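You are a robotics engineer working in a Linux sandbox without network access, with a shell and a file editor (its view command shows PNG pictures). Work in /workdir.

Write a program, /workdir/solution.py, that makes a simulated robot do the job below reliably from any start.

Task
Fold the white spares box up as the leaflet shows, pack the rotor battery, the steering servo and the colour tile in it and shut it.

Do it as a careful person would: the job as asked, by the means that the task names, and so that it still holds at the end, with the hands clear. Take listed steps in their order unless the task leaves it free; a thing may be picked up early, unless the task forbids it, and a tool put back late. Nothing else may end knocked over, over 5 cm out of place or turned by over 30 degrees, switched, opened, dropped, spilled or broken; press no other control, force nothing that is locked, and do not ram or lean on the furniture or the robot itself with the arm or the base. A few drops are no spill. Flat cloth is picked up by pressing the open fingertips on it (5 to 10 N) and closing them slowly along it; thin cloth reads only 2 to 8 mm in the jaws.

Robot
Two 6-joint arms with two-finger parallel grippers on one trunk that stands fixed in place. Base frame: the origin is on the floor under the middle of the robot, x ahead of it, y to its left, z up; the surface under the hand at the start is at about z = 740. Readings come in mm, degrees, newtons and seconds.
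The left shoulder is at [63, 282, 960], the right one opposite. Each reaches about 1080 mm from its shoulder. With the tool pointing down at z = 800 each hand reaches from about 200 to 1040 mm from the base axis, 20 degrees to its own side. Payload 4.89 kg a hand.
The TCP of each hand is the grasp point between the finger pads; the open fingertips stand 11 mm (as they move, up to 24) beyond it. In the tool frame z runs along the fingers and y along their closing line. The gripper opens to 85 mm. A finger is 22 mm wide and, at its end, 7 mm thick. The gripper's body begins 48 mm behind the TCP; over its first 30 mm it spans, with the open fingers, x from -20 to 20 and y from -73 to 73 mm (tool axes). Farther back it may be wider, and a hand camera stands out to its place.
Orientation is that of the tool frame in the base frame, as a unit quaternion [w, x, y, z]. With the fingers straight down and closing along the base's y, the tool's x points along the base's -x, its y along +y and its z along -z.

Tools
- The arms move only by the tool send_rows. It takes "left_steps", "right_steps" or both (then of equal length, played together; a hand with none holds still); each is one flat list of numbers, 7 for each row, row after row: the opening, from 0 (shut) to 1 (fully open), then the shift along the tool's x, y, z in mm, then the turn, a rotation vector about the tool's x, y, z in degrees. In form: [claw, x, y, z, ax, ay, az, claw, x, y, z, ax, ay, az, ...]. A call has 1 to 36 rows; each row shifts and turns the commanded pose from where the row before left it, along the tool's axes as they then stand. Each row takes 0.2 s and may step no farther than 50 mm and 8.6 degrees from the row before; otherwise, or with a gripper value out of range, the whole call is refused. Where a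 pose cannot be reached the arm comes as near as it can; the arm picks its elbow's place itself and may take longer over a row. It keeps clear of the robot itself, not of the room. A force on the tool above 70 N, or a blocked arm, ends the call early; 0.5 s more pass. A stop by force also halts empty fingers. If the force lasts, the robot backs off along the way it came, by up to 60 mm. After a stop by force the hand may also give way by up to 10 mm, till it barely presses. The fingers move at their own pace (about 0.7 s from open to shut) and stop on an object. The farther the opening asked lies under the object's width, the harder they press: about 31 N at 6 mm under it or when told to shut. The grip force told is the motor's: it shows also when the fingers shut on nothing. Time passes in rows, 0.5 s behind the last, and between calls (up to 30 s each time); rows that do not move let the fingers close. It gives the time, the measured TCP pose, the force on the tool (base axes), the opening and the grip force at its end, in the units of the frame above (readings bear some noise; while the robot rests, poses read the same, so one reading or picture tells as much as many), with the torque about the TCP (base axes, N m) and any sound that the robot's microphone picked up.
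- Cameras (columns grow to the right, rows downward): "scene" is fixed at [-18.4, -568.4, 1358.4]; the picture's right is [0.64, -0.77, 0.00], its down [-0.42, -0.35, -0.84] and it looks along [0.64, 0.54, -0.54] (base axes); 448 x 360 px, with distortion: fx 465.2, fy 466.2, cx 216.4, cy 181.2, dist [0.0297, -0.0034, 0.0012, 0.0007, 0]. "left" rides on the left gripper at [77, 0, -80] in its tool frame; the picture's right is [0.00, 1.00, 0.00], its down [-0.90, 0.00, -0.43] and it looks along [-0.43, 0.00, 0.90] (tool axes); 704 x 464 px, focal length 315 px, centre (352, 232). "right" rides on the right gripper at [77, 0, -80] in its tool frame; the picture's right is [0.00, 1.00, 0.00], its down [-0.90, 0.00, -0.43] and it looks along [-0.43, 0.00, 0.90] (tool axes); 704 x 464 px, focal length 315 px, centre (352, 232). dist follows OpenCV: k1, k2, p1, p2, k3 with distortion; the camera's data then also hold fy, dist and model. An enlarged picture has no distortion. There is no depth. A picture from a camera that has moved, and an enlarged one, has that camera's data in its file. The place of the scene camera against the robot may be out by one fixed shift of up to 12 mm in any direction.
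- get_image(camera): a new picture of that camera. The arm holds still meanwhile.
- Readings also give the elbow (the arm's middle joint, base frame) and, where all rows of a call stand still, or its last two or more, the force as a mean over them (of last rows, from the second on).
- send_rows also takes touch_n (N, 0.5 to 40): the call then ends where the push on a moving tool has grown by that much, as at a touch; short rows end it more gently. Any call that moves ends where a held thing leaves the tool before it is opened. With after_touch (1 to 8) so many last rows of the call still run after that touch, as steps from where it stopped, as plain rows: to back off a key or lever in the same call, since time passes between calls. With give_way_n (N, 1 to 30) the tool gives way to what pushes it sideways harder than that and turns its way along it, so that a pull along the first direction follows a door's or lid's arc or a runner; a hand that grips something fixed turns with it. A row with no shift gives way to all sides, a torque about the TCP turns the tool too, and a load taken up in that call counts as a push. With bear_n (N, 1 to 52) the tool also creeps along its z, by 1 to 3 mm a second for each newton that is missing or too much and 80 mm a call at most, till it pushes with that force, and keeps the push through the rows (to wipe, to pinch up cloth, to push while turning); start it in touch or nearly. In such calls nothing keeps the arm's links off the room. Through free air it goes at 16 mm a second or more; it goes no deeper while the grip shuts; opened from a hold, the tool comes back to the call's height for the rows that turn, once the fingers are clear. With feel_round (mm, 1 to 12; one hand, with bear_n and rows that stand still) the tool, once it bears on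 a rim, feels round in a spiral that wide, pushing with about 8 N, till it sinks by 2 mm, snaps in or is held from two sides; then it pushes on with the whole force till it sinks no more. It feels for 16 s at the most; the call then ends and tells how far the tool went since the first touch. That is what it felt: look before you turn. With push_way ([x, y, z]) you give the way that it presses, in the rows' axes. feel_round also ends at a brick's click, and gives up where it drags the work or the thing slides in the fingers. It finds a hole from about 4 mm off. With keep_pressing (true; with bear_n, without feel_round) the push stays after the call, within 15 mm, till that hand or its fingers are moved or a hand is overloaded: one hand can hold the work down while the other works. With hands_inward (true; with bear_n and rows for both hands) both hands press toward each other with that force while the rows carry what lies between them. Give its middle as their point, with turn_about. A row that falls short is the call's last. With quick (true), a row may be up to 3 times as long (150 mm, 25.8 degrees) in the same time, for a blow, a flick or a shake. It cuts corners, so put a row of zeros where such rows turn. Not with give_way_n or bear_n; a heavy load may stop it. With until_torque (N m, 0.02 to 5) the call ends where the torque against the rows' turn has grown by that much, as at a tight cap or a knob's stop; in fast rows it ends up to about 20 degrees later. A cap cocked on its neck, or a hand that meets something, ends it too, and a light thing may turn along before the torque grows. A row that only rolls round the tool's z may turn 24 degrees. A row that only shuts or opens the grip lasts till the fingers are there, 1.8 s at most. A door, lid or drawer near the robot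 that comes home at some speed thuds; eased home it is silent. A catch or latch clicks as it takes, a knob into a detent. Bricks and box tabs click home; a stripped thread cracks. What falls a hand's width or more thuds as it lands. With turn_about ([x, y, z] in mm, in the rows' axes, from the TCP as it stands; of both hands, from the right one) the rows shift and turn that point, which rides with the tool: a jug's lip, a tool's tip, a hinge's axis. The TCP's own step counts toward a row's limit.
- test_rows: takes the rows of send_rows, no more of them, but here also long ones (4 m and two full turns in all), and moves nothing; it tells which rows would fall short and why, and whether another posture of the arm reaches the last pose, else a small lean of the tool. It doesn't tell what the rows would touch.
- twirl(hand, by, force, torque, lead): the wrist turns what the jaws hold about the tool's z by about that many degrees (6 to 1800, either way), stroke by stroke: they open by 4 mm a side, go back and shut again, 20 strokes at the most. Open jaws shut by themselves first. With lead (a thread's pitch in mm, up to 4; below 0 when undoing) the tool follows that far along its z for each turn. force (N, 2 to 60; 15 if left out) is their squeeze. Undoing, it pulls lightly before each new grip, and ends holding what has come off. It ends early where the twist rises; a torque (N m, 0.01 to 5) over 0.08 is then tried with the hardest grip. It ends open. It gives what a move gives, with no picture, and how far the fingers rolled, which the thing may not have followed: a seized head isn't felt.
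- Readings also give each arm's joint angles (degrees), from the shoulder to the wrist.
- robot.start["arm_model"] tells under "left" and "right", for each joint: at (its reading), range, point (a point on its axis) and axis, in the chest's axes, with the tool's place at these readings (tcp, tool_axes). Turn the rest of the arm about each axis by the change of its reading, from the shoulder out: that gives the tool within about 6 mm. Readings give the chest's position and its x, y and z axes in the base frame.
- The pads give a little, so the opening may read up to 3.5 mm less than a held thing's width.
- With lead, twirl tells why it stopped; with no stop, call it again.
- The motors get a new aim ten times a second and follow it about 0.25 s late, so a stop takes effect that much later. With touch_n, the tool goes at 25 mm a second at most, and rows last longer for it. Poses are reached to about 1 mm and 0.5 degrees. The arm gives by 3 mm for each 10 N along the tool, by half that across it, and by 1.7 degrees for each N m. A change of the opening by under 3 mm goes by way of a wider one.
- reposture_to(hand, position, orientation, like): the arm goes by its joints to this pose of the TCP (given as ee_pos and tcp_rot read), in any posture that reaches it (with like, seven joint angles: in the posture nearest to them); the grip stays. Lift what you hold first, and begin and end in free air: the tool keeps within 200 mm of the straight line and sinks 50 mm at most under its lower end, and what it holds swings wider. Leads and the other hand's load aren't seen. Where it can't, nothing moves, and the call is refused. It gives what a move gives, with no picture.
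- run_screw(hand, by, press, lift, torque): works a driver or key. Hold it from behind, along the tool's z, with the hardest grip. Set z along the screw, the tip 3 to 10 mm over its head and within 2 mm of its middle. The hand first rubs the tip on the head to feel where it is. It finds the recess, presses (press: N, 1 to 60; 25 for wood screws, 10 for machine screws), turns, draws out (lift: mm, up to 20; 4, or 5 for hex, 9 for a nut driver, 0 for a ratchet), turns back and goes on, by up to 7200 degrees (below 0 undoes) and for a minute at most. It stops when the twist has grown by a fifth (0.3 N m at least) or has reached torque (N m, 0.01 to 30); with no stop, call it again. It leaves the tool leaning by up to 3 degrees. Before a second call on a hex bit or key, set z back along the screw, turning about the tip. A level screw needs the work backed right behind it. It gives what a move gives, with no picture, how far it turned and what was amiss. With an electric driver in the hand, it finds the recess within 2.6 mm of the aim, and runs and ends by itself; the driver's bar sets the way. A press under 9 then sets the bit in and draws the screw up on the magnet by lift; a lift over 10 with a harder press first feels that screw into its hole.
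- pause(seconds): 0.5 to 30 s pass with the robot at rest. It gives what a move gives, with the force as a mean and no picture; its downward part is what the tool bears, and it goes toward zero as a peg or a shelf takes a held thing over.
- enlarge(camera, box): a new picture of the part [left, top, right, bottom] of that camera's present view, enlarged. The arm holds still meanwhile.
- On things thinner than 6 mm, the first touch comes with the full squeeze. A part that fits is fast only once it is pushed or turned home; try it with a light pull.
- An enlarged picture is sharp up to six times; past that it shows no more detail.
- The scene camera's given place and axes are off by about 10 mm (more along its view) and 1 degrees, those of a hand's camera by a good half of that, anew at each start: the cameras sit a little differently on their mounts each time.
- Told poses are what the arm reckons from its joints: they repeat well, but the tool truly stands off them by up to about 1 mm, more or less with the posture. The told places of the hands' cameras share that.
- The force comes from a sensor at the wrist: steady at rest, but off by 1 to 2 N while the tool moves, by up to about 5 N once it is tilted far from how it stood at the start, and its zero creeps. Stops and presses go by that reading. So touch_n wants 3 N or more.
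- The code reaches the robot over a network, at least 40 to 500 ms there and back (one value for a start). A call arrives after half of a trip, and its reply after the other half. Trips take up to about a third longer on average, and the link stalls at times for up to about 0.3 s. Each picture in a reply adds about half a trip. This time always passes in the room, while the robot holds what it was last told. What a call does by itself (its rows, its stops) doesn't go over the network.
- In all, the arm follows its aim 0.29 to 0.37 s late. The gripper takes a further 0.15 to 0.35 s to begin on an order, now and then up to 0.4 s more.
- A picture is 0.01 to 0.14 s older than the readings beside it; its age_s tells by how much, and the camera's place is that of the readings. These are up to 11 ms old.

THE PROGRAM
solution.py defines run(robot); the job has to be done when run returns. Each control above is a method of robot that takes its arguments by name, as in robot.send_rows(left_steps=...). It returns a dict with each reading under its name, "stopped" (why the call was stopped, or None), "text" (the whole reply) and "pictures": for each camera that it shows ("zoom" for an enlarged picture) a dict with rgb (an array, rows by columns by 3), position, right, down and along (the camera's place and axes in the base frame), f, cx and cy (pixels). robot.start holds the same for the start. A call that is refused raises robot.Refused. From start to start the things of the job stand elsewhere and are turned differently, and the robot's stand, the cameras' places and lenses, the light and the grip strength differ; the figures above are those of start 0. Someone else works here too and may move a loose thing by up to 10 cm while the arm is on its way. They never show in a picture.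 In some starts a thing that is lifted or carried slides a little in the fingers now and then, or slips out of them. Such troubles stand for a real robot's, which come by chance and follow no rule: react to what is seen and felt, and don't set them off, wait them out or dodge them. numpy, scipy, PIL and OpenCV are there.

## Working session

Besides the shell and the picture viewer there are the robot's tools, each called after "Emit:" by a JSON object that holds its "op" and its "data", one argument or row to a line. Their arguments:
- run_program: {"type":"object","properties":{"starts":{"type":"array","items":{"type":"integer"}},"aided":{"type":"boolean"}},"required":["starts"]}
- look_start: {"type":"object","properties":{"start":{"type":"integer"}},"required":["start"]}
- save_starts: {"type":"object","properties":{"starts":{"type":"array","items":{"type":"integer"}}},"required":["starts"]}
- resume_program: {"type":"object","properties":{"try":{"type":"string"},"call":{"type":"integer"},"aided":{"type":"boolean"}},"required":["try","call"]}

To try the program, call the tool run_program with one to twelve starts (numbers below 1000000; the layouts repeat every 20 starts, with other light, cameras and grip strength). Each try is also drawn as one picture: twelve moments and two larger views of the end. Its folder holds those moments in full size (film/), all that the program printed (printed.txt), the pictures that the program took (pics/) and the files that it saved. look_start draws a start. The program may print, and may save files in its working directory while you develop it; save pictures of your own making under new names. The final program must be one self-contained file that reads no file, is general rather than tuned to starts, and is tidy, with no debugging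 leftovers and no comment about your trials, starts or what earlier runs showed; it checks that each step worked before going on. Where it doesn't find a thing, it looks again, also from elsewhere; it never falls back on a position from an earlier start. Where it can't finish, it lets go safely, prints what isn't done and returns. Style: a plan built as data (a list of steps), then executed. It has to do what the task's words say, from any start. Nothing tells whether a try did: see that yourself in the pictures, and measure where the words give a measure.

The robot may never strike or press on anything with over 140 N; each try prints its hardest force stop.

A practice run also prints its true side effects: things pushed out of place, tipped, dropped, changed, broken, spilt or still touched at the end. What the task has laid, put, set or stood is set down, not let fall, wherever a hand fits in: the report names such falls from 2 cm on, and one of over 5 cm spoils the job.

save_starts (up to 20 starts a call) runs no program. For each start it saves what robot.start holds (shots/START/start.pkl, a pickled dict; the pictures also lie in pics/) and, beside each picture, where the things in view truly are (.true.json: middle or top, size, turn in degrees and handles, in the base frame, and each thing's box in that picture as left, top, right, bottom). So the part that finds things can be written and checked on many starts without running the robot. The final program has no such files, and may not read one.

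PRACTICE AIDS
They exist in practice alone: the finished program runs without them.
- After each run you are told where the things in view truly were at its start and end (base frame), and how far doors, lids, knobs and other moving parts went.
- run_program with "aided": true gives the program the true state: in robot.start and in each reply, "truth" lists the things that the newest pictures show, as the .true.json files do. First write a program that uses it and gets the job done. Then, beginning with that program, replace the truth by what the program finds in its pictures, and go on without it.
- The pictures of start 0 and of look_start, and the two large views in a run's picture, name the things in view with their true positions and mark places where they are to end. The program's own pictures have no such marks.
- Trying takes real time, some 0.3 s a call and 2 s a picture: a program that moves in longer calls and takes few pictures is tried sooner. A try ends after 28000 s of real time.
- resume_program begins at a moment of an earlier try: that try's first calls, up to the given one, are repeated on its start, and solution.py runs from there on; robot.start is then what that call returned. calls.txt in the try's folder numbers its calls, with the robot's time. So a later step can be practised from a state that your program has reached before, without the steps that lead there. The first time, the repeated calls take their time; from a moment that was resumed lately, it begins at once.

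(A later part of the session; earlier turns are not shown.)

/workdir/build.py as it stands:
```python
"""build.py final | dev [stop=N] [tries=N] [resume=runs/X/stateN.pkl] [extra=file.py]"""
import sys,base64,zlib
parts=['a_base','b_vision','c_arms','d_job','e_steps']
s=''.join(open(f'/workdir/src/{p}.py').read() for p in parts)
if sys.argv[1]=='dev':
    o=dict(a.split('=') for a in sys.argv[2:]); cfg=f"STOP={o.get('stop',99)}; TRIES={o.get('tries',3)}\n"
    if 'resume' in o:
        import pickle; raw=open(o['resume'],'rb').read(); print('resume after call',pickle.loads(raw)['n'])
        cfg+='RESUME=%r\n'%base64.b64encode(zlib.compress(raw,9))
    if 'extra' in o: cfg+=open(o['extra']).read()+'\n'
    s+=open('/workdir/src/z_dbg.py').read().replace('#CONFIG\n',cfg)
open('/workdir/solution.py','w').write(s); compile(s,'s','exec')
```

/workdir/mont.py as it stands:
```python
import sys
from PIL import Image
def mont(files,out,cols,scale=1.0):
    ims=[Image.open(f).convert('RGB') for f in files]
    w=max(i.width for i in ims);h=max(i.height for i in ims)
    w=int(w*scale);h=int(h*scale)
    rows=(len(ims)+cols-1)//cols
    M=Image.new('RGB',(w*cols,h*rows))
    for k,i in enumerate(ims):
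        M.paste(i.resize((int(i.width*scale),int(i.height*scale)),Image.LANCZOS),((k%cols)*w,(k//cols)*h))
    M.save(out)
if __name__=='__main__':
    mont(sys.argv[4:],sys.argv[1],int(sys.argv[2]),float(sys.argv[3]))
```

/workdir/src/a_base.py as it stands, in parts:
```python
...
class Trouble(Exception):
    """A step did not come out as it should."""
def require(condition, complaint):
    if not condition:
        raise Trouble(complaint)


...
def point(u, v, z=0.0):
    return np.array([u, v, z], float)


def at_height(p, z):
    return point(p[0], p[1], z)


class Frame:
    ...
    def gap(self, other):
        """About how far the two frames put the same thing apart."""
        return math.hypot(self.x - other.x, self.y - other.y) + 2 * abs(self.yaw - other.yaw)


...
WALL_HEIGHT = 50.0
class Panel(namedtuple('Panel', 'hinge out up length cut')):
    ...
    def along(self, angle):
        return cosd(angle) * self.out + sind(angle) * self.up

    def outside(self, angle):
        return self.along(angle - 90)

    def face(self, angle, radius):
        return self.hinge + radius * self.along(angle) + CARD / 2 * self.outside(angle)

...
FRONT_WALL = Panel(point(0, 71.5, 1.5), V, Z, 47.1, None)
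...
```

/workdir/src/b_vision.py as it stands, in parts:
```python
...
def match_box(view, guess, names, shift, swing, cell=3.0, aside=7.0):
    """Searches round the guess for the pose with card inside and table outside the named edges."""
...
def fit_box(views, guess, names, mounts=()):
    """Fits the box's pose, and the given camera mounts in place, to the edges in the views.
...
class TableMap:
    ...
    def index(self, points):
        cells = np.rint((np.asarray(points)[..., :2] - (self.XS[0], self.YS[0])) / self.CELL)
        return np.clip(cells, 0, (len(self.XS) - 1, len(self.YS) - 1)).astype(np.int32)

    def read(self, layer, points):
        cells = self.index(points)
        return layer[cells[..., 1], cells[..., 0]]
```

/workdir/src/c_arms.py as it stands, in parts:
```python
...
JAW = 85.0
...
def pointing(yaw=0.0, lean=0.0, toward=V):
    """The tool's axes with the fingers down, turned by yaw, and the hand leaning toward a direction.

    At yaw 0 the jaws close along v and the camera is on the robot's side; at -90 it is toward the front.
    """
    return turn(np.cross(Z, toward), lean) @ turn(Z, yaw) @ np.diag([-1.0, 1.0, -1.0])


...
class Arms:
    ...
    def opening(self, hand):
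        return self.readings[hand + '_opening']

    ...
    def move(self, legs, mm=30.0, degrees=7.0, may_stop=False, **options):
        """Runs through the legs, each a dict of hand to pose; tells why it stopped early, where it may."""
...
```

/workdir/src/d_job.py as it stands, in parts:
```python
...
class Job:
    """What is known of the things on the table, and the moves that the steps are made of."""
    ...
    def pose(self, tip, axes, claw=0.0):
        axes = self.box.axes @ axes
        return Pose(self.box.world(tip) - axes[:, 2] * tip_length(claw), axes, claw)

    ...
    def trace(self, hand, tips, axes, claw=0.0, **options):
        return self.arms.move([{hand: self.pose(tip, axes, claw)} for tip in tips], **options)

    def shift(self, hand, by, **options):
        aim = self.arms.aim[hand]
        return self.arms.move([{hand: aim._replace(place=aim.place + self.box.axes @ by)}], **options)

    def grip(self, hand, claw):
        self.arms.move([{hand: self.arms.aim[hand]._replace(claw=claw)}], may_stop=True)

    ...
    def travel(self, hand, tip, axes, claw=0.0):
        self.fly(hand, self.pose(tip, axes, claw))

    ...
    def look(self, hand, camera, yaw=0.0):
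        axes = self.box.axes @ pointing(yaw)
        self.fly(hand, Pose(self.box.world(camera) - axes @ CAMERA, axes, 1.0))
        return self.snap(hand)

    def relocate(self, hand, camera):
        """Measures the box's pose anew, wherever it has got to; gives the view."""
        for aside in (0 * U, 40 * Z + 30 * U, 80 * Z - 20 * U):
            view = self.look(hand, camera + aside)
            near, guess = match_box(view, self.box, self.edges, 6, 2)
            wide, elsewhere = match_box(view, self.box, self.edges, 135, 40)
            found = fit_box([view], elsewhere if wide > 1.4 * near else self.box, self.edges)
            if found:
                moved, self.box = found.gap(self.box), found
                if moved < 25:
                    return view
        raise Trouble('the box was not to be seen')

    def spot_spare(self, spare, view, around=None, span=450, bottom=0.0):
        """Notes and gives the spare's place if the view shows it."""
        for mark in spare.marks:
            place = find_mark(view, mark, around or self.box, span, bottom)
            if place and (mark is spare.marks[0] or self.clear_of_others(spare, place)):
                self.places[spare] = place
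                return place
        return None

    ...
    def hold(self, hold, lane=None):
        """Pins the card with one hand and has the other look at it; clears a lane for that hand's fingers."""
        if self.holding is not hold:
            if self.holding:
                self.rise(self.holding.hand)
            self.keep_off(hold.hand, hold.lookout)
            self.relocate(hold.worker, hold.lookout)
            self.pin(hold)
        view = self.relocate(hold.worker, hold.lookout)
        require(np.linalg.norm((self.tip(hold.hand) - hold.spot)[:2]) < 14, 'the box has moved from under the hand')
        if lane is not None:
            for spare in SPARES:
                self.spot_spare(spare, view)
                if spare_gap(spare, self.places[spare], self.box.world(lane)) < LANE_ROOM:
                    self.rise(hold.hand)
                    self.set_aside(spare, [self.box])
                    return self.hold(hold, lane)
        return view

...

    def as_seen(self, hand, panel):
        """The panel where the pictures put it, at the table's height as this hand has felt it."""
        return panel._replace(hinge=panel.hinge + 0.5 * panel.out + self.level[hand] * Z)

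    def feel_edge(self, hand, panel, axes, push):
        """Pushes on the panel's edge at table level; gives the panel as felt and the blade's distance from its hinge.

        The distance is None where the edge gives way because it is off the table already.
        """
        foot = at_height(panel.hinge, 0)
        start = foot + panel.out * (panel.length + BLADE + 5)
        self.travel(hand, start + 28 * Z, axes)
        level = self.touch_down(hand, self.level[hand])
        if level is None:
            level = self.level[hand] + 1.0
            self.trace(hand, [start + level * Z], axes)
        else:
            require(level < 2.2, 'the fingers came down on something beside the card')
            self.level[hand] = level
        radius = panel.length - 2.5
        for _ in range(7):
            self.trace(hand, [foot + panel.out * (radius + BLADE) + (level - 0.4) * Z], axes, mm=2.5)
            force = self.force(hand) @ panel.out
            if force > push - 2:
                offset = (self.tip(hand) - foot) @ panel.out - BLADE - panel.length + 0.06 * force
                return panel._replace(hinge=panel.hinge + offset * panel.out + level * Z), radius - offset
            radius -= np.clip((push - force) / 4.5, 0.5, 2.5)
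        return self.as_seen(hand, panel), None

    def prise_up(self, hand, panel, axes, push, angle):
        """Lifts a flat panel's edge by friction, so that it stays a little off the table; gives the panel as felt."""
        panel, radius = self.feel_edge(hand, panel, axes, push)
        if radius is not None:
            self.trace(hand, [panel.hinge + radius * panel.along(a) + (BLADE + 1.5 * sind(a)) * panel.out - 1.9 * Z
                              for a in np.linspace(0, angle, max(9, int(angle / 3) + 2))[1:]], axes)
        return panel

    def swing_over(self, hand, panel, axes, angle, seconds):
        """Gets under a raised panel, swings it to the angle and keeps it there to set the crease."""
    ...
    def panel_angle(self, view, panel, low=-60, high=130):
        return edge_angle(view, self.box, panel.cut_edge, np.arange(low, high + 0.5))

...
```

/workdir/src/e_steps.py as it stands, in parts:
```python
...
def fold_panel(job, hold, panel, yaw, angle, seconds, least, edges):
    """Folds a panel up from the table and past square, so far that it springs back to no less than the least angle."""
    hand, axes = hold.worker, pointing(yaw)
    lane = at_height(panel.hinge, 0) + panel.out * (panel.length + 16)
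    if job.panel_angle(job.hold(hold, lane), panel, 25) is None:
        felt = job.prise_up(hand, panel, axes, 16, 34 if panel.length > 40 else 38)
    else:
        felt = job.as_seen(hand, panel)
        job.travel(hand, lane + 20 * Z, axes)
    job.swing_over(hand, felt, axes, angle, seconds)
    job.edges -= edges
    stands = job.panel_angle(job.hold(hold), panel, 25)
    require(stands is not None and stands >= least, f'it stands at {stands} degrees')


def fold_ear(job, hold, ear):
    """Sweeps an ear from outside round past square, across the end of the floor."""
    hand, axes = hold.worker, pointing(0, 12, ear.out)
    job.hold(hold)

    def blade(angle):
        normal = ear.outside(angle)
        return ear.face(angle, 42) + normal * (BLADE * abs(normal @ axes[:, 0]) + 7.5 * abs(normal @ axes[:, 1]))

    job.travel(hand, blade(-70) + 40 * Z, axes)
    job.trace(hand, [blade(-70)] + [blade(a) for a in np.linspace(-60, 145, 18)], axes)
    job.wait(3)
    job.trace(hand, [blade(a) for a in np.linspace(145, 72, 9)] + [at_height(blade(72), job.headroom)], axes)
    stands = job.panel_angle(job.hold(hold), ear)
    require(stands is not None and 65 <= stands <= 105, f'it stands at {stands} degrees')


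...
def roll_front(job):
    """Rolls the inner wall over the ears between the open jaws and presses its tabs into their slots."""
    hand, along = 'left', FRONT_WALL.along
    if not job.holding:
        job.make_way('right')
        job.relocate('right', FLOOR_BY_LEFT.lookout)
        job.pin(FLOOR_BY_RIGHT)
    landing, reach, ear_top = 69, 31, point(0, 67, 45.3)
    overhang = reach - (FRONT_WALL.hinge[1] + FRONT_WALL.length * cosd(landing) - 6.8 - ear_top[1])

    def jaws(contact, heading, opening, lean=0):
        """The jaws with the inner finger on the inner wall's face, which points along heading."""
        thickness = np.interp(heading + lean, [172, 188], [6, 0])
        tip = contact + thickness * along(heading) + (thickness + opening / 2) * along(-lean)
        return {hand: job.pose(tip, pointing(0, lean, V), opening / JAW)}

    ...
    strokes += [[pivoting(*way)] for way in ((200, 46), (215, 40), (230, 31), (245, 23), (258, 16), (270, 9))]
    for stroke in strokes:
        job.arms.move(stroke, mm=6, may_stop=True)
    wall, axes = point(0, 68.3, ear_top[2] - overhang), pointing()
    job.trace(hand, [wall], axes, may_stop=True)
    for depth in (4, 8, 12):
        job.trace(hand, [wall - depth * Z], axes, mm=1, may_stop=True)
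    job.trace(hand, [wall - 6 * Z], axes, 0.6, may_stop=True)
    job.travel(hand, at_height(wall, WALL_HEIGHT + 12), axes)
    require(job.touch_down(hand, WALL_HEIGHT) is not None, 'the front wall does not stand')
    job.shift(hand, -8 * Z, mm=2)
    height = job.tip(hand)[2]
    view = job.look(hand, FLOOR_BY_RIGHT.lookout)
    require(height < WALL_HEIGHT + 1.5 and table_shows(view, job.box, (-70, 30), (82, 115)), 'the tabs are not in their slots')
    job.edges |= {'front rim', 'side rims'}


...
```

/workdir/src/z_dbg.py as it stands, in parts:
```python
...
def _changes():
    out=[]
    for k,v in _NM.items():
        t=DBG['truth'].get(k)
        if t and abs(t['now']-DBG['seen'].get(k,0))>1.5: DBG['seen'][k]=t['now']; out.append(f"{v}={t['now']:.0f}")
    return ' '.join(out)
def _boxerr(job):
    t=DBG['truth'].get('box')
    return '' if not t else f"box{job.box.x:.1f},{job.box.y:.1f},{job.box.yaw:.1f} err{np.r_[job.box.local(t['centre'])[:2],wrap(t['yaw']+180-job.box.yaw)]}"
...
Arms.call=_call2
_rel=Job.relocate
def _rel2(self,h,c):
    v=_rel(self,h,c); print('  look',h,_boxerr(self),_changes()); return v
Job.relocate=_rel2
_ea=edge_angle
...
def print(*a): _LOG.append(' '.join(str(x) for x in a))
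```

View /workdir/runs/030_start3/film.png

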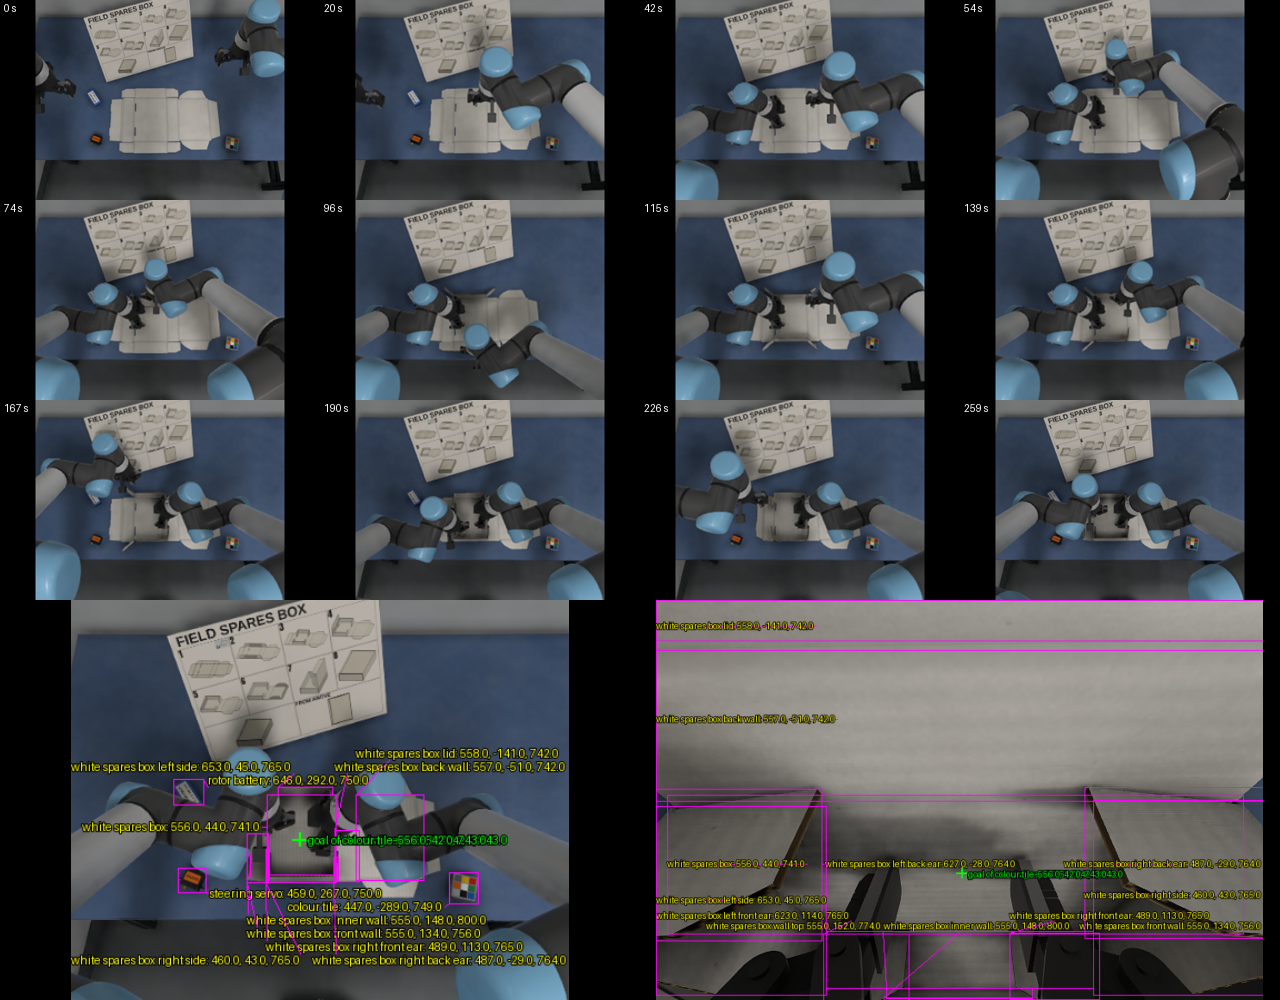

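```bash
cd /workdir
python3 - <<'EOF'
p='src/e_steps.py'; s=open(p).read()
old=s[s.index("    landing, reach, ear_top = 69"):s.index("    job.travel(hand, at_height(wall, WALL_HEIGHT + 12), axes)")]
new='''
    def jaws(contact, heading, opening, lean):
        """The jaws with the inner finger on the inner wall's face, which points along heading."""
        thickness = np.interp(heading + lean, [172, 188], [6, 0])
        tip = contact + thickness * along(heading) + (thickness + opening / 2) * along(-lean)
        return {hand: job.pose(tip, pointing(0, lean, V), opening / JAW)}

    def drawing(wall, fold):
        heading = wall + fold
        return jaws(FRONT_WALL.hinge + FRONT_WALL.length * along(wall) + 6.8 * along(heading - 10)
                    + 31 * along(heading) + 1.5 * along(heading - 90), heading, 52, 17)

    def pivoting(wall, heading):
        """The inner wall turns over the top of the ears while the outer pad backs the front wall."""
        contact = point(0, 67, 45.3) + 24 * along(heading) + 3 * along(heading - 90)
        return jaws(contact, heading, (FRONT_WALL.face(wall, 0) - contact) @ FRONT_WALL.outside(wall), 90 - wall)

    job.travel(hand, point(0, 195, 90), pointing(0, 17, V), 52 / JAW)
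    job.arms.move([drawing(20, 25), drawing(35, 35)])
    job.arms.move([drawing(*way) for way in ((45, 42), (55, 50), (61, 58), (66, 67), (69, 78), (71, 92))], mm=6, may_stop=True)
    for way in ((73, 183), (75, 200), (77, 215), (80, 230), (84, 245), (88, 258), (90, 270)):
        job.arms.move([pivoting(*way)], mm=6, may_stop=True)
    axes = pointing()
    for wall in (point(0, 68.3, 21), point(0, 68.3, 10)):
        job.trace(hand, [wall], axes, job.arms.aim[hand].claw, mm=4, may_stop=True)
        job.grip(hand, 0.0)
        if job.arms.opening(hand) < 12:
            break
        job.grip(hand, 0.3)
    for depth in (4, 8, 12):
        job.trace(hand, [wall - depth * Z], axes, mm=1, may_stop=True)
    job.trace(hand, [wall], axes, 0.6, may_stop=True)
'''
s=s.replace(old,new)
open(p,'w').write(s)
EOF
python3 build.py dev tries=1 resume=runs/030_start3/state9.pkl
```

```text
resume after call 110
```

Emit:
{"op": "resume_program", "data": {
  "try": "030_start3",
  "call": 110,
  "aided": true
}}

```text
start 3: the program ran to its end; ended at 312 s after 51 calls; force stops 0; side effects: fs box lid is still touched; picture: runs/031_start3/film.png
truly, at the start (base frame, mm): white spares box middle [553.0, 44.0, 741.0], turned -179.0 degrees; rotor battery middle [646.0, 292.0, 750.0], turned 35.0 degrees; white spares box inside top [553.0, 42.0, 743.0], turned -179.0 degrees; steering servo middle [459.0, 267.0, 750.0], turned 69.0 degrees; colour tile middle [447.0, -289.0, 749.0], turned 167.0 degrees; white spares box left lid wing middle [665.0, -143.0, 741.0], turned to 0.0 degrees (shut 90.0, open 0.0); white spares box lid flap middle [556.0, -227.0, 741.0], turned to 0.0 degrees (shut 90.0, open 0.0); white spares box lid middle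 [555.0, -142.0, 741.0], turned to -0.0 degrees (shut 90.0, open 0.0); white spares box left back ear middle [674.0, -50.0, 741.0], turned to 0.0 degrees (shut 90.0, open 0.0); white spares box inner wall middle [551.0, 192.0, 741.0], turned to 0.0 degrees (shut 90.0, open 0.0); white spares box wall top middle [551.0, 166.0, 741.0], turned to -0.0 degrees (shut 90.0, open 0.0); white spares box back wall middle [554.0, -52.0, 741.0], turned to -0.0 degrees (shut 90.0, open 0.0); white spares box front wall middle [552.0, 139.0, 741.0], turned to -0.0 degrees (shut 90.0, open 0.0); white spares box right lid wing middle [445.0, -146.0, 741.0], turned to 0.0 degrees (shut 90.0, open 0.0); white spares box right front ear middle [432.0, 140.0, 741.0], turned to -0.0 degrees (shut 90.0, open 0.0); white spares box left front ear middle [672.0, 142.0, 741.0], turned to -0.0 degrees (shut 90.0, open 0.0)
truly, at the end (base frame, mm): white spares box middle [557.0, 44.0, 742.0], turned -179.0 degrees; rotor battery middle [646.0, 292.0, 750.0], turned 35.0 degrees; white spares box inside top [557.0, 42.0, 743.0], turned -179.0 degrees; steering servo middle [459.0, 267.0, 750.0], turned 69.0 degrees; colour tile middle [447.0, -289.0, 749.0], turned 167.0 degrees; white spares box lid middle [558.0, -141.0, 741.0], turned to 0.2 degrees (shut 90.0, open 0.0); white spares box back wall middle [557.0, -51.0, 741.0], turned to -0.1 degrees (shut 90.0, open 0.0); white spares box left back ear middle [627.0, -28.0, 765.0], turned to 80.9 degrees (shut 90.0, open 0.0); white spares box right back ear middle [487.0, -29.0, 765.0], turned to 81.5 degrees (shut 90.0, open 0.0); white spares box left lid wing middle [662.0, -143.0, 755.0], turned to 48.5 degrees (shut 90.0, open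 0.0); white spares box right lid wing middle [449.0, -145.0, 742.0], turned to 0.4 degrees (shut 90.0, open 0.0); white spares box lid flap middle [559.0, -227.0, 741.0], turned to 0.0 degrees (shut 90.0, open 0.0); white spares box left side middle [653.0, 45.0, 765.0], turned to 90.3 degrees (shut 90.0, open 0.0); white spares box right side middle [460.0, 43.0, 765.0], turned to 90.2 degrees (shut 90.0, open 0.0); white spares box inner wall middle [556.0, 109.0, 767.0], turned to 99.3 degrees (shut 90.0, open 0.0); white spares box wall top middle [556.0, 112.0, 789.0], turned to 79.7 degrees (shut 90.0, open 0.0)
truly, parts that move: white spares box left lid wing turns from 90 (shut) to 0 (open) degrees: 0 at the start, 0 to 92.9 on the way, 48.5 at the end; white spares box lid flap turns from 90 (shut) to 0 (open) degrees: 0 at the start, 0 to 0 on the way, 0 at the end; white spares box lid turns from 90 (shut) to 0 (open) degrees: -0 at the start, -0.2 to 0.2 on the way, 0.2 at the end; white spares box left back ear turns from 90 (shut) to 0 (open) degrees: 0 at the start, 0 to 81 on the way, 80.9 at the end; white spares box inner wall turns from 90 (shut) to 0 (open) degrees: 0 at the start, -1.2 to 109.7 on the way, 99.3 at the end; white spares box wall top turns from 90 (shut) to 0 (open) degrees: -0 at the start, -0 to 91.8 on the way, 79.7 at the end; white spares box back wall turns from 90 (shut) to 0 (open) degrees: -0 at the start, -0.2 to 0.2 on the way, -0.1 at the end; white spares box front wall turns from 90 (shut) to 0 (open) degrees: -0 at the start, -0 to 90 on the way, 89.5 at the end
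fold the far wing up: it stands at None degrees
END at step 10 {'RS': 90, 'LS': 90, 'RF': 90, 'LF': 90, 'RB': 82, 'LB': 81, 'FW': 90, 'WT': 80, 'IW': 99, 'BW': 0, 'LID': 0, 'FL': 0, 'RW': 0, 'LW': 48}
```

```bash
cd /workdir && cat runs/031_start3/log.txt | cut -c1-190; ls runs/031_start3/pics | tail -4
```

```text
== 9 roll the inner wall into its slots (after call 110)
  #111 t=227 RS=84 LS=84 RF=80 LF=80 RB=82 LB=81 FW=32 WT=33 |l [  0.4 196.1  90.7] F[-0.4 -0.5 -0.5] o52 
  #112 t=229 FW=38 |l [  0.1 158.7  59.7] F[-0.5 -0.1 -1. ] o52 
  #113 t=234 RF=86 LF=86 FW=72 WT=78 IW=9 |l [ 0.6 76.  54.2] F[0.7 0.5 3.6] o52 
  #114 t=235 RS=89 LS=89 RF=91 LF=92 FW=78 WT=92 |l [ 0.6 63.2 42.9] F[0.1 0.7 3.1] o43 
  #115 t=236 WT=90 IW=19 |l [ 0.7 61.3 39.9] F[-3.5 -0.4 10.9] o40 
  #116 t=238 RF=89 LF=89 FW=80 WT=77 IW=44 |l [ 0.5 59.6 35.4] F[-0.8 -4.6  9.7] o35 
  #117 t=240 FW=86 WT=70 IW=78 |l [ 0.6 62.  28.2] F[-1.5 -1.8  2.7] o22 stopped in row 1 (left hand): the held thing left the tool; the commanded pose is now the 
  #118 t=241 WT=74 |l [ 1.1 63.  25.8] F[ 0.8 -5.4  2. ] o22 
  #119 t=243 FW=89 WT=80 IW=86 |l [ 1.  64.6 23.7] F[ 0.6 -5.2  0.6] o16 
  #120 t=244 WT=78 IW=90 |l [ 1.  64.8 23.7] F[1.  0.8 1.1] o15 stopped in row 1 (left hand): the held thing left the tool; the commanded pose is now the 
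  #121 t=246 IW=91 |l [ 1.  65.1 23.8] F[ 1.7 -7.8  5.1] o14 
  #122 t=247 WT=76 IW=94 |l [ 1.  65.4 23.9] F[ 1.4 -7.   6.6] o14 
  #123 t=249 WT=67 IW=88 |l [ 1.2 65.2 24.5] F[-0.  -3.2  0.8] o26 
  #124 t=251 WT=79 |l [ 0.2 67.8 11.4] F[ 0.5 -3.2  3. ] o26 
  #125 t=252 WT=70 IW=110 |l [ 0.2 67.5 11.4] F[ 0.2 -4.4  3.3] o9 
  #126 t=254  |l [ 0.2 67.5 11.3] F[-1.9 -2.6 11.8] o9 
  #127 t=255 WT=72 IW=108 |l [ 0.3 67.5 11.1] F[-4.1 -0.4 23.4] o9 
  #128 t=257 WT=80 IW=100 |l [ 0.2 67.3 10. ] F[-6.3  0.3 31.5] o9  heard: click, click
  #129 t=258  |l [ 0.1 68.7  9.6] F[ 0.3 -0.5  0. ] o51 
  #130 t=260  |l [ -0.2  68.7 110. ] F[-0.2 -0.4 -0.4] o51 
  #131 t=261  |l [ 0.3 68.3 62. ] F[-0.5 -0.4  0.1] o0 
  #132 t=262  |l [ 0.1 68.4 54.8] F[ 0.4 -0.4  0.4] o0 
  #133 t=264  |l [-0.  68.3 51.4] F[0.1 0.1 0.3] o0 stopped in row 6 (left hand): the force on the tool changed by as much as was asked; the c
  #134 t=266  |l [-0.  67.8 50.4] F[-6.  -0.2 18.2] o0 
  #135 t=267  |l [ -0.1  68.6 103. ] F[-0.3  0.  -0.7] o0 
  #136 t=268  |l [-13.8 140.4 208.7] F[ 0.2 -1.   0. ] o85 
== 10 fold the far wing up (after call 137)
  #138 t=269  |r [  0.2 -24.2  20.4] F[-0.2 -0.2 -1. ] o50 stopped in row 3 (right hand): the held thing left the tool; the commanded pose is now the
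  #139 t=271  |r [ -0.1 -24.9 109.2] F[-0.2 -0.3 -0.8] o51 
  #140 t=274  |r [ -13.2 -270.4  207.6] F[-0.8  0.2 -0.6] o85 
  look right box555.4,42.6,1.0 err[ 0.7  1.4 -0. ] 
  #142 t=279  |l [  -0.9 -147.5   62.7] F[-0.7 -1.3 -0.7] o51 
  #143 t=281  |l [  -0.9 -147.4   13.7] F[-0.8 -0.9  0. ] o51 
  #144 t=284  |l [  -1.1 -147.5    7.2] F[-0.6 -1.2  0.9] o51 stopped in row 8 (left hand): the force on the tool changed by as much as was asked; the c
  #145 t=286  |l [   0.  -147.5    6.4] F[-5.5  1.8 31.6] o54 
  #146 t=287  |r [ -13.7 -269.9  209.7] F[-0.6  0.2 -0.7] o85 
  look right box556.2,42.7,0.8 err[-0.2  1.3  0.2] 
  spare colour tile [-112.4 -330.4] 76 err [-0.1  1.6] 1
  angle None
  #148 t=290  |r [ 146.3 -203.    28.5] F[-0.6  0.   0. ] o0 
  #149 t=291  |r [ 146.2 -202.5    5.6] F[-0.3  0.  -0.2] o0 
  #150 t=293  |r [ 146.6 -202.8   -0.3] F[ 0.4 -0.   1.1] o0 stopped in row 6 (right hand): the force on the tool changed by as much as was asked; the 
  #151 t=294  |r [ 141.5 -202.8   -0.2] F[ 7.3 -0.   0. ] o0 
  #152 t=295  |r [ 141.5 -202.8    0.1] F[11.   1.  -0.3] o0 
  #153 t=296  |r [ 141.1 -202.6    0.8] F[13.6  0.6 -0.5] o0 
  #154 t=297  |r [ 141.  -202.8    0.9] F[15.7  0.4 -0.4] o0 
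  #155 t=301 LW=36 |r [ 134.3 -203.6   22.5] F[12.   0.7  2.5] o0 
  #156 t=303 LW=13 |r [ 147.3 -202.8    0.8] F[-0.3 -0.3 -0.5] o0 
  #157 t=307 LW=92 |r [ 102.1 -202.8   32.9] F[3.  0.1 1.6] o0 
  #158 t=308  |l [  -0.6 -148.     6.4] F[-5.3  1.2 33.7] o54 |r [ 101.9 -202.9   32.8] F[ 3.2 -0.2  1.6] o0 
  #159 t=310 LW=48 |r [ 120.2 -203.   109.6] F[-0.8 -0.2 -0.6] o0 
  #160 t=312  |r [ -13.  -270.   209.7] F[-0.2 -0.1 -0.6] o85 
  look right box556.2,42.5,0.7 err[0.8 1.5 0.3] 
  angle None
fold the far wing up: it stands at None degrees
END at step 10 {'RS': 90, 'LS': 90, 'RF': 90, 'LF': 90, 'RB': 82, 'LB': 81, 'FW': 90, 'WT': 80, 'IW': 99, 'BW': 0, 'LID': 0, 'FL': 0, 'RW': 0, 'LW': 48}
181_right.json
181_right.png
197_right.json
197_right.png
```

```bash
cd /workdir && python3 mont.py /tmp/m.png 2 1 runs/031_start3/pics/181_right.png runs/031_start3/pics/197_right.png
```

```text
(no output)
```

View /tmp/m.png

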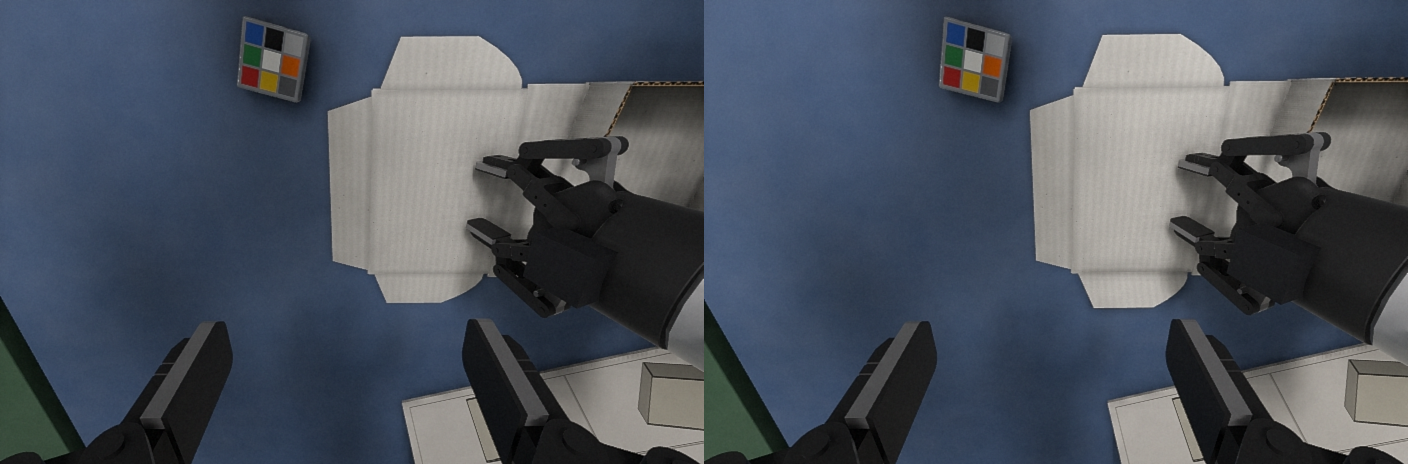

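```bash
cd /workdir && python3 - <<'EOF'
p='src/d_job.py'; s=open(p).read()
old=s[s.index("    def relocate(self"):s.index("    def spot_spare(")]
new='''    def spot_box(self, view):
        """Notes the box's pose if the view shows it; gives how far that is from where it was thought to be."""
        near, _ = match_box(view, self.box, self.edges, 6, 2)
        wide, elsewhere = match_box(view, self.box, self.edges, 135, 40)
        found = fit_box([view], elsewhere if wide > 1.4 * near else self.box, self.edges)
        if not found:
            return None
        moved, self.box = found.gap(self.box), found
        return moved

    def relocate(self, hand, camera):
        """Measures the box's pose anew, wherever it has got to; gives the view."""
        for aside in (0 * U, 40 * Z + 30 * U, 80 * Z - 20 * U, 100 * Z):
            view = self.look(hand, camera + aside)
            moved = self.spot_box(view)
            if moved is not None and moved < 25:
                return view
        raise Trouble('the box was not to be seen')

'''
s=s.replace(old,new)
s=s.replace('''        view = self.relocate(hold.worker, hold.lookout)
        require(np.linalg''','''        view = self.look(hold.worker, hold.lookout)
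        self.spot_box(view)
        require(np.linalg''')
s=s.replace('''    def as_seen(self, hand, panel):
        """The panel where the pictures put it, at the table's height as this hand has felt it."""
        return panel._replace(hinge=panel.hinge + 0.5 * panel.out + self.level[hand] * Z)

''','')
s=s.replace("        return self.as_seen(hand, panel), None","        return panel._replace(hinge=panel.hinge + level * Z), None")
open(p,'w').write(s)
p='src/e_steps.py'; s=open(p).read()
old=s[s.index("    lane = at_height(panel.hinge, 0) + panel.out"):s.index("def fold_ear")]
new='''    job.hold(hold, at_height(panel.hinge, 0) + panel.out * (panel.length + 16))
    felt = job.prise_up(hand, panel, axes, 16, 34 if panel.length > 40 else 38)
    job.swing_over(hand, felt, axes, angle, seconds)
    stands = job.panel_angle(job.look(hand, hold.lookout * (0, 1, 1) + (panel.hinge[0] - 15) * U), panel, 25)
    require(stands is not None and stands >= least, f'it stands at {stands} degrees')
    job.edges -= edges


'''
s=s.replace(old,new)
s=s.replace("    job.shift(hand, -8 * Z, mm=2)\n","    job.shift(hand, -14 * Z, mm=1, touch_n=28)\n")
open(p,'w').write(s)
p='src/z_dbg.py'; s=open(p).read()
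s=s.replace('''_rel=Job.relocate
def _rel2(self,h,c):
    v=_rel(self,h,c); print('  look',h,_boxerr(self),_changes()); return v
Job.relocate=_rel2''','''_rel=Job.spot_box
def _rel2(self,view):
    v=_rel(self,view); print('  look','NONE' if v is None else f'{v:.1f}',_boxerr(self),_changes()); return v
Job.spot_box=_rel2''')
open(p,'w').write(s)
EOF
python3 build.py dev tries=1 resume=runs/031_start3/state10.pkl
```

```text
resume after call 137
```

Emit:
{"op": "resume_program", "data": {
  "try": "031_start3",
  "call": 137,
  "aided": true
}}

```text
start 3: the program ran to its end; ended at 434 s after 82 calls; force stops 0; side effects: fs box is still touched; picture: runs/032_start3/film.png
truly, at the start (base frame, mm): white spares box middle [553.0, 44.0, 741.0], turned -179.0 degrees; rotor battery middle [646.0, 292.0, 750.0], turned 35.0 degrees; white spares box inside top [553.0, 42.0, 743.0], turned -179.0 degrees; steering servo middle [459.0, 267.0, 750.0], turned 69.0 degrees; colour tile middle [447.0, -289.0, 749.0], turned 167.0 degrees; white spares box left lid wing middle [665.0, -143.0, 741.0], turned to 0.0 degrees (shut 90.0, open 0.0); white spares box lid flap middle [556.0, -227.0, 741.0], turned to 0.0 degrees (shut 90.0, open 0.0); white spares box lid middle [555.0, -142.0, 741.0], turned to -0.0 degrees (shut 90.0, open 0.0); white spares box left back ear middle [674.0, -50.0, 741.0], turned to 0.0 degrees (shut 90.0, open 0.0); white spares box inner wall middle [551.0, 192.0, 741.0], turned to 0.0 degrees (shut 90.0, open 0.0); white spares box wall top middle [551.0, 166.0, 741.0], turned to -0.0 degrees (shut 90.0, open 0.0); white spares box back wall middle [554.0, -52.0, 741.0], turned to -0.0 degrees (shut 90.0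, open 0.0); white spares box front wall middle [552.0, 139.0, 741.0], turned to -0.0 degrees (shut 90.0, open 0.0); white spares box right lid wing middle [445.0, -146.0, 741.0], turned to 0.0 degrees (shut 90.0, open 0.0); white spares box right front ear middle [432.0, 140.0, 741.0], turned to -0.0 degrees (shut 90.0, open 0.0); white spares box left front ear middle [672.0, 142.0, 741.0], turned to -0.0 degrees (shut 90.0, open 0.0)
truly, at the end (base frame, mm): white spares box middle [559.0, 44.0, 741.0], turned -179.0 degrees; rotor battery middle [646.0, 292.0, 750.0], turned 35.0 degrees; white spares box inside top [559.0, 42.0, 743.0], turned -179.0 degrees; steering servo middle [459.0, 267.0, 750.0], turned 69.0 degrees; colour tile middle [447.0, -289.0, 749.0], turned 167.0 degrees; white spares box inner wall middle [557.0, 109.0, 767.0], turned to 99.3 degrees (shut 90.0, open 0.0); white spares box front wall middle [557.0, 116.0, 765.0], turned to 89.5 degrees (shut 90.0, open 0.0); white spares box wall top middle [557.0, 112.0, 789.0], turned to 79.7 degrees (shut 90.0, open 0.0); white spares box right front ear middle [490.0, 111.0, 765.0], turned to 89.6 degrees (shut 90.0, open 0.0); white spares box left side middle [655.0, 46.0, 765.0], turned to 89.6 degrees (shut 90.0, open 0.0); white spares box right side middle [462.0, 42.0, 765.0], turned to 89.8 degrees (shut 90.0, open 0.0); white spares box left back ear middle [630.0, -27.0, 765.0], turned to 81.0 degrees (shut 90.0, open 0.0); white spares box right back ear middle [490.0, -29.0, 765.0], turned to 81.6 degrees (shut 90.0, open 0.0); white spares box back wall middle [560.0, -51.0, 743.0], turned to 3.3 degrees (shut 90.0, open 0.0); white spares box lid middle [562.0, -141.0, 749.0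], turned to 0.7 degrees (shut 90.0, open 0.0); white spares box left lid wing middle [666.0, -141.0, 762.0], turned to 48.3 degrees (shut 90.0, open 0.0)
truly, parts that move: white spares box left lid wing turns from 90 (shut) to 0 (open) degrees: 0 at the start, 0 to 93.1 on the way, 48.3 at the end; white spares box lid flap turns from 90 (shut) to 0 (open) degrees: 0 at the start, 0 to 170.6 on the way, 100.3 at the end; white spares box lid turns from 90 (shut) to 0 (open) degrees: -0 at the start, -0.6 to 0.8 on the way, 0.7 at the end; white spares box left back ear turns from 90 (shut) to 0 (open) degrees: 0 at the start, 0 to 81 on the way, 81 at the end; white spares box inner wall turns from 90 (shut) to 0 (open) degrees: 0 at the start, 0 to 109.7 on the way, 99.3 at the end; white spares box wall top turns from 90 (shut) to 0 (open) degrees: -0 at the start, -0 to 91.8 on the way, 79.7 at the end; white spares box back wall turns from 90 (shut) to 0 (open) degrees: -0 at the start, -0.2 to 3.3 on the way, 3.3 at the end; white spares box front wall turns from 90 (shut) to 0 (open) degrees: -0 at the start, -0 to 90 on the way, 89.5 at the end
raise the back wall: the back wall stands at None degrees
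END at step 13 {'RS': 90, 'LS': 90, 'RF': 90, 'LF': 90, 'RB': 82, 'LB': 81, 'FW': 90, 'WT': 80, 'IW': 99, 'BW': 3, 'LID': 1, 'FL': 100, 'RW': 48, 'LW': 48}
```

```bash
cd /workdir; sed -n '/== 11/,$p' runs/032_start3/log.txt | cut -c1-190; sed -n 219,232p prim.py; cat runs/024_start3/printed.txt | cut -c1-160 | head -20
```

```text
== 11 fold the near wing up (after call 161)
  #162 t=313  |r [ -12.6 -269.4  209. ] F[-0.6 -0.2  0. ] o85 
  look 0.7 box556.4,42.6,0.7 err[-0.4  1.4  0.3] 
  spare colour tile [-111.8 -330.3] 76 err [-0.3  1.6] 1
  #164 t=317  |r [-147.1 -201.4   28.8] F[-0.4  0.   0. ] o0 
  #165 t=319  |r [-147.6 -201.3    4.8] F[-0.6 -0.1 -0.1] o0 
  #166 t=320  |r [-147.6 -201.6   -0.2] F[-0.7 -0.2  0. ] o0 stopped in row 6 (right hand): the force on the tool changed by as much as was asked; the 
  #167 t=322  |r [-142.1 -202.5   -0.2] F[-9.1  0.9  3.4] o0 
  #168 t=323  |r [-141.9 -202.6   -0.2] F[-13.2   2.7   4.6] o0 
  #169 t=324  |r [-141.8 -202.7   -0.2] F[-12.7   2.3   4.4] o0 
  #170 t=325  |r [-141.5 -202.9   -0.3] F[-14.4   1.9   5. ] o0 
  #171 t=328 RW=29 |r [-135.4 -203.9   18.8] F[-12.8   0.6   0.8] o0 
  #172 t=330 RW=9 |r [-147.2 -203.     0.4] F[-0.2  0.  -0.1] o0 
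  #173 t=334 RW=91 |r [-101.6 -203.6   31.3] F[-4.2 -1.1  1.8] o0 
  #174 t=335  |l [   0.8 -147.9    6.4] F[-3.1  0.6 32.1] o54 |r [-101.5 -203.6   31.3] F[-4.  -1.2  1.7] o0 
  #175 t=337 RW=48 |r [-120.2 -203.5  109.5] F[-0.7 -0.1 -0.4] o0 
  #176 t=339  |r [ -30.4 -270.6  209.3] F[-0.7 -0.3 -0.4] o85 
  angle 54.0
== 12 fold the flap up (after call 177)
  #178 t=340  |r [ -14.  -271.2  208.8] F[-0.7 -0.2 -0.3] o85 
  look 1.6 box556.3,42.2,1.3 err[ 0.7  1.8 -0.3] 
  spare colour tile [-115.3 -328.9] 76 err [-0.1  1.4] 1
  #180 t=344  |r [   0.4 -306.1   28.7] F[-0.4 -0.6 -0.3] o0 
  #181 t=346  |r [   0.2 -306.6    4.3] F[-0.3 -0.3 -0.1] o0 
  #182 t=347  |r [  -0.2 -306.2   -0.1] F[-0.4 -0.4  0. ] o0 stopped in row 6 (right hand): the force on the tool changed by as much as was asked; the 
  #183 t=349  |r [   0.  -300.1   -0.3] F[-0.8 -4.8  1.7] o0 
  #184 t=350  |r [  -0.  -300.    -0.2] F[-2.6 -9.9  2.3] o0 
  #185 t=351  |r [   0.1 -300.    -0.2] F[ -3.4 -16.    2.8] o0 
  #186 t=354 FL=32 |r [  -0.2 -294.3   20.7] F[  0.2 -16.3   3.7] o0 
  #187 t=356 FL=11 |r [  -0.4 -306.2   -0.1] F[-0.7 -0.5 -0.1] o0 
  #188 t=362 FL=170 |r [  -0.  -233.4    7.6] F[ 0.3 -0.5  3.3] o0 
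  #189 t=368  |l [  -0.7 -147.4    6.3] F[-3.4  0.6 32.8] o54 |r [  -0.  -233.3    7.3] F[ 0.6 -0.3  3. ] o0 
  #190 t=372 FL=100 |r [  -0.4 -279.2  108.9] F[-0.4 -0.3 -0.2] o0 
  #191 t=375  |r [  62.1 -270.1  207.8] F[-0.7 -0.4 -0.8] o85 
  angle 103.0
== 13 raise the back wall (after call 192)
  #193 t=376  |l [  -1.6 -147.9   19.8] F[-1.  -1.2 -0.4] o50 stopped in row 3 (left hand): the held thing left the tool; the commanded pose is now the 
  #194 t=378  |l [  -1.9 -147.1  109.8] F[-0.8 -1.1 -1.5] o52 
  #195 t=381  |l [ -0.3 100.3 199.9] F[-0.  -0.3 -0.2] o52 
  #196 t=382  |r [ -13.  -140.4  250. ] F[-0.3 -0.2 -0.2] o85 
  look 1.8 box557.1,41.0,1.1 err[ 0.9  2.9 -0.1] 
  #198 t=386  |l [ 0.1 10.6 61.7] F[-1.  -1.1 -0.6] o52 
  #199 t=389  |l [-0.5 10.9 13.1] F[-1.2 -0.9 -0.4] o52 
  #200 t=391  |l [-0.4 11.   7.9] F[-1.  -1.   0.1] o52 stopped in row 7 (left hand): the force on the tool changed by as much as was asked; the c
  #201 t=393  |l [ 0.5 10.7  7.1] F[-4.9 -0.3 32.9] o54 
  #202 t=394  |r [ -13.2 -139.7  249.6] F[-0.4 -0.6 -0.5] o85 
  look 0.8 box557.3,40.9,0.8 err[0.7 3.1 0.2] 
  spare colour tile [-113.  -328.1] 75 err [-0.7  1.8] 2
  #204 t=398  |r [  -1.1 -269.6   27.8] F[-0.6 -0.1 -0.2] o0 
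  #205 t=400  |r [  -1.2 -269.5    5.1] F[-0.5 -0.3 -0.2] o0 
  #206 t=401  |r [  -1.4 -269.8   -0.1] F[-0.4 -0.4  0. ] o0 stopped in row 6 (right hand): the force on the tool changed by as much as was asked; the 
  #207 t=403  |r [   0.3 -261.4   -0.3] F[-0.1 -1.5  1.3] o0 
  #208 t=404  |r [   0.2 -261.    -0.3] F[ 0.9 -2.8  1.5] o0 
  #209 t=405  |r [   0.1 -260.9   -0.3] F[-1.1 -3.9  2.3] o0 
  #210 t=406  |r [   0.4 -261.    -0.1] F[-1.3 -6.6  2.5] o0 
  #211 t=410 BW=2 |r [  -0.5 -196.2  137.5] F[-0.5 -0.4 -0.7] o0 
  #212 t=413  |r [   0.5 -275.5   71.4] F[-0.2 -0.2 -0.2] o0 
  #213 t=414  |r [   0.8 -266.3    6.5] F[-0.1 -0.7 -0.7] o0 
  #214 t=420  |r [ -0.5 -40.7 149. ] F[-0.  -0.7 -0.9] o0 
  #215 t=426  |l [ 1.1 11.2  7. ] F[-4.  -0.6 32.9] o54 |r [ -0.6 -40.6 148.8] F[-0.1 -1.1 -1. ] o0 
  #216 t=430  |r [  -0.4 -236.   119.2] F[-0.2 -0.5 -1.1] o0 
  #217 t=431  |r [  -0.5 -236.2  200. ] F[-0.1 -0.4 -0.7] o0 
  #218 t=434  |r [ -13.4 -139.5  249.1] F[-0.4 -0.7 -0.7] o85 
  look 1.5 box558.6,41.1,0.7 err[0.4 2.9 0.3] 
  angle None
raise the back wall: the back wall stands at None degrees
END at step 13 {'RS': 90, 'LS': 90, 'RF': 90, 'LF': 90, 'RB': 82, 'LB': 81, 'FW': 90, 'WT': 80, 'IW': 99, 'BW': 3, 'LID': 1, 'FL': 100, 'RW': 48, 'LW': 48}
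        for a in np.linspace(7,90,22):
            res=np.interp(a,[6,25,60,90],[12,12,22,45])
            c=H+Z*1.5+L*D(a)-res*up if a<65 else H+Z*1.5+(L-res)*D(a)+1.5*D(a-90)
            pts.append(c+cor)
        for i in range(0,22,4): s.path(h,pts[i:i+4],R); s.ang('  b')
        fw=[s.lidc(a,90)+cor for a in(8,16,22)]
        s.path(h,fw,R); s.ang('lid'); s.take(s.r.pause(seconds=5))
        s.path(h,fw[::-1]+pts[::-1][:11]+[pts[11]+e*50],R); s.ang('rest')
    def lidc(s,L,r=112,bw=90):
        return np.array([0,-71.5-47.1*cosd(bw),1.5+47.1*sind(bw)])+r*(V*sind(L)+Z*cosd(L))+1.5*(Z*sind(L)-V*cosd(L))
    def shut(s,h,g):
        def leg(L,r,bw,lean): return {h:s.tip(s.lidc(L,r,bw)+11*np.array([0,-cosd(lean),-sind(lean)]),ori(90,lean,-90))}
        s.go([leg(-50,105,40,40)]); s.ang('at')
        s.go([leg(b-90+3,105,b,np.interp(b,[40,90],[40,25])) for b in(50,60,70,80,90)]); s.ang('up')
hold t=303 RS=91 LS=90 RB=81 LB=82 FW=89 WT=89 IW=90 FL=100 RW=86 LW=86 box[   0.    0.    1. -179.    0.] |l [0.  9.6 6.9] F[-4.7  0.  32.9] 
  edge 0 -2.5 8.8 [   0.3 -264.    -0.2] -0.0
first t=312 RB=84 LB=85 BW=36 LID=18  |r [   0.6 -199.4  136.8] F[-1.4 -2.4  0.4] 
second t=315 RB=82 LB=83 BW=8 LID=2  |r [   0.5 -278.9   70.3] F[-0.6 -0.2  0. ] 
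under t=317   |r [   0.3 -269.6    6.7] F[-0.2  0.  -0.2] 
  b t=318 BW=15 LID=5  |r [   0.4 -249.1   44.4] F[-0.2 -1.4 -0.9] 
  b t=320 BW=25 LID=12  |r [  -0.2 -225.3   86.7] F[-0.2 -2.1 -0.9] 
  b t=322 RB=85 LB=85 BW=38 LID=17  |r [   0.5 -189.7  119.5] F[-0.4 -2.2 -1.1] 
  b t=323 RB=87 LB=87 BW=55  |r [   0.  -146.5  138.4] F[-0.2 -2.3 -0.4] 
  b t=325 BW=72 LID=14  |r [   0.5 -103.7  138.2] F[ 0.3 -2.  -0.6] 
  b t=326 RB=89 LB=89 BW=81  |r [  0.6 -84.1 133.3] F[ 0.3 -1.8 -0.2] 
lid t=327 BW=90 LID=20  |r [  1.1 -50.3 128.4] F[ 1.  -2.6 -0.4] 
rest t=337 RB=86 LB=86 BW=45 LID=8  |r [   0.6 -239.7  119.5] F[ 0.1 -0.7 -0.5] 
hold t=343   |l [-0.1 74.2 48.2] F[-6.4  0.4 24.4] |r [   0.6 -239.4  119.2] F[-0.2 -0.7 -0.8] 
at t=345   |l [-0.1 74.1 48.2] F[-5.9  0.2 23.9] |r [  -0.3 -198.    91.9] F[-0.3 -0.9 -0.8] 
up t=347 RB=89 LB=89 BW=83 LID=12  |l [ 0.2 74.6 48. ] F[-5.9  1.6 23.8] |r [ -0.6 -77.9 149.5] F[-0.3 -1.4 -1.1] 
L36 t=349 BW=90 LID=34  |l [ 0.3 74.5 48. ] F[-5.6  1.2 23.3] |r [ -0.5 -22.6 134.1] F[ 0.6 -1.9  0.5] 
L60 t=351 LID=59  |l [ 0.4 74.5 47.9] F[-3.8  0.7 25.4] |r [ -0.3   7.8 103.4] F[-0.9 -1.4  0.7] 
L66 t=352 LID=64  |l [ 0.5 74.5 47.9] F[-3.8  0.8 25.3] |r [-0.2 12.9 94.1] F[-0.9 -1.5  1.2] 
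resync left [ -0.8  -0.9 -10.9]
```

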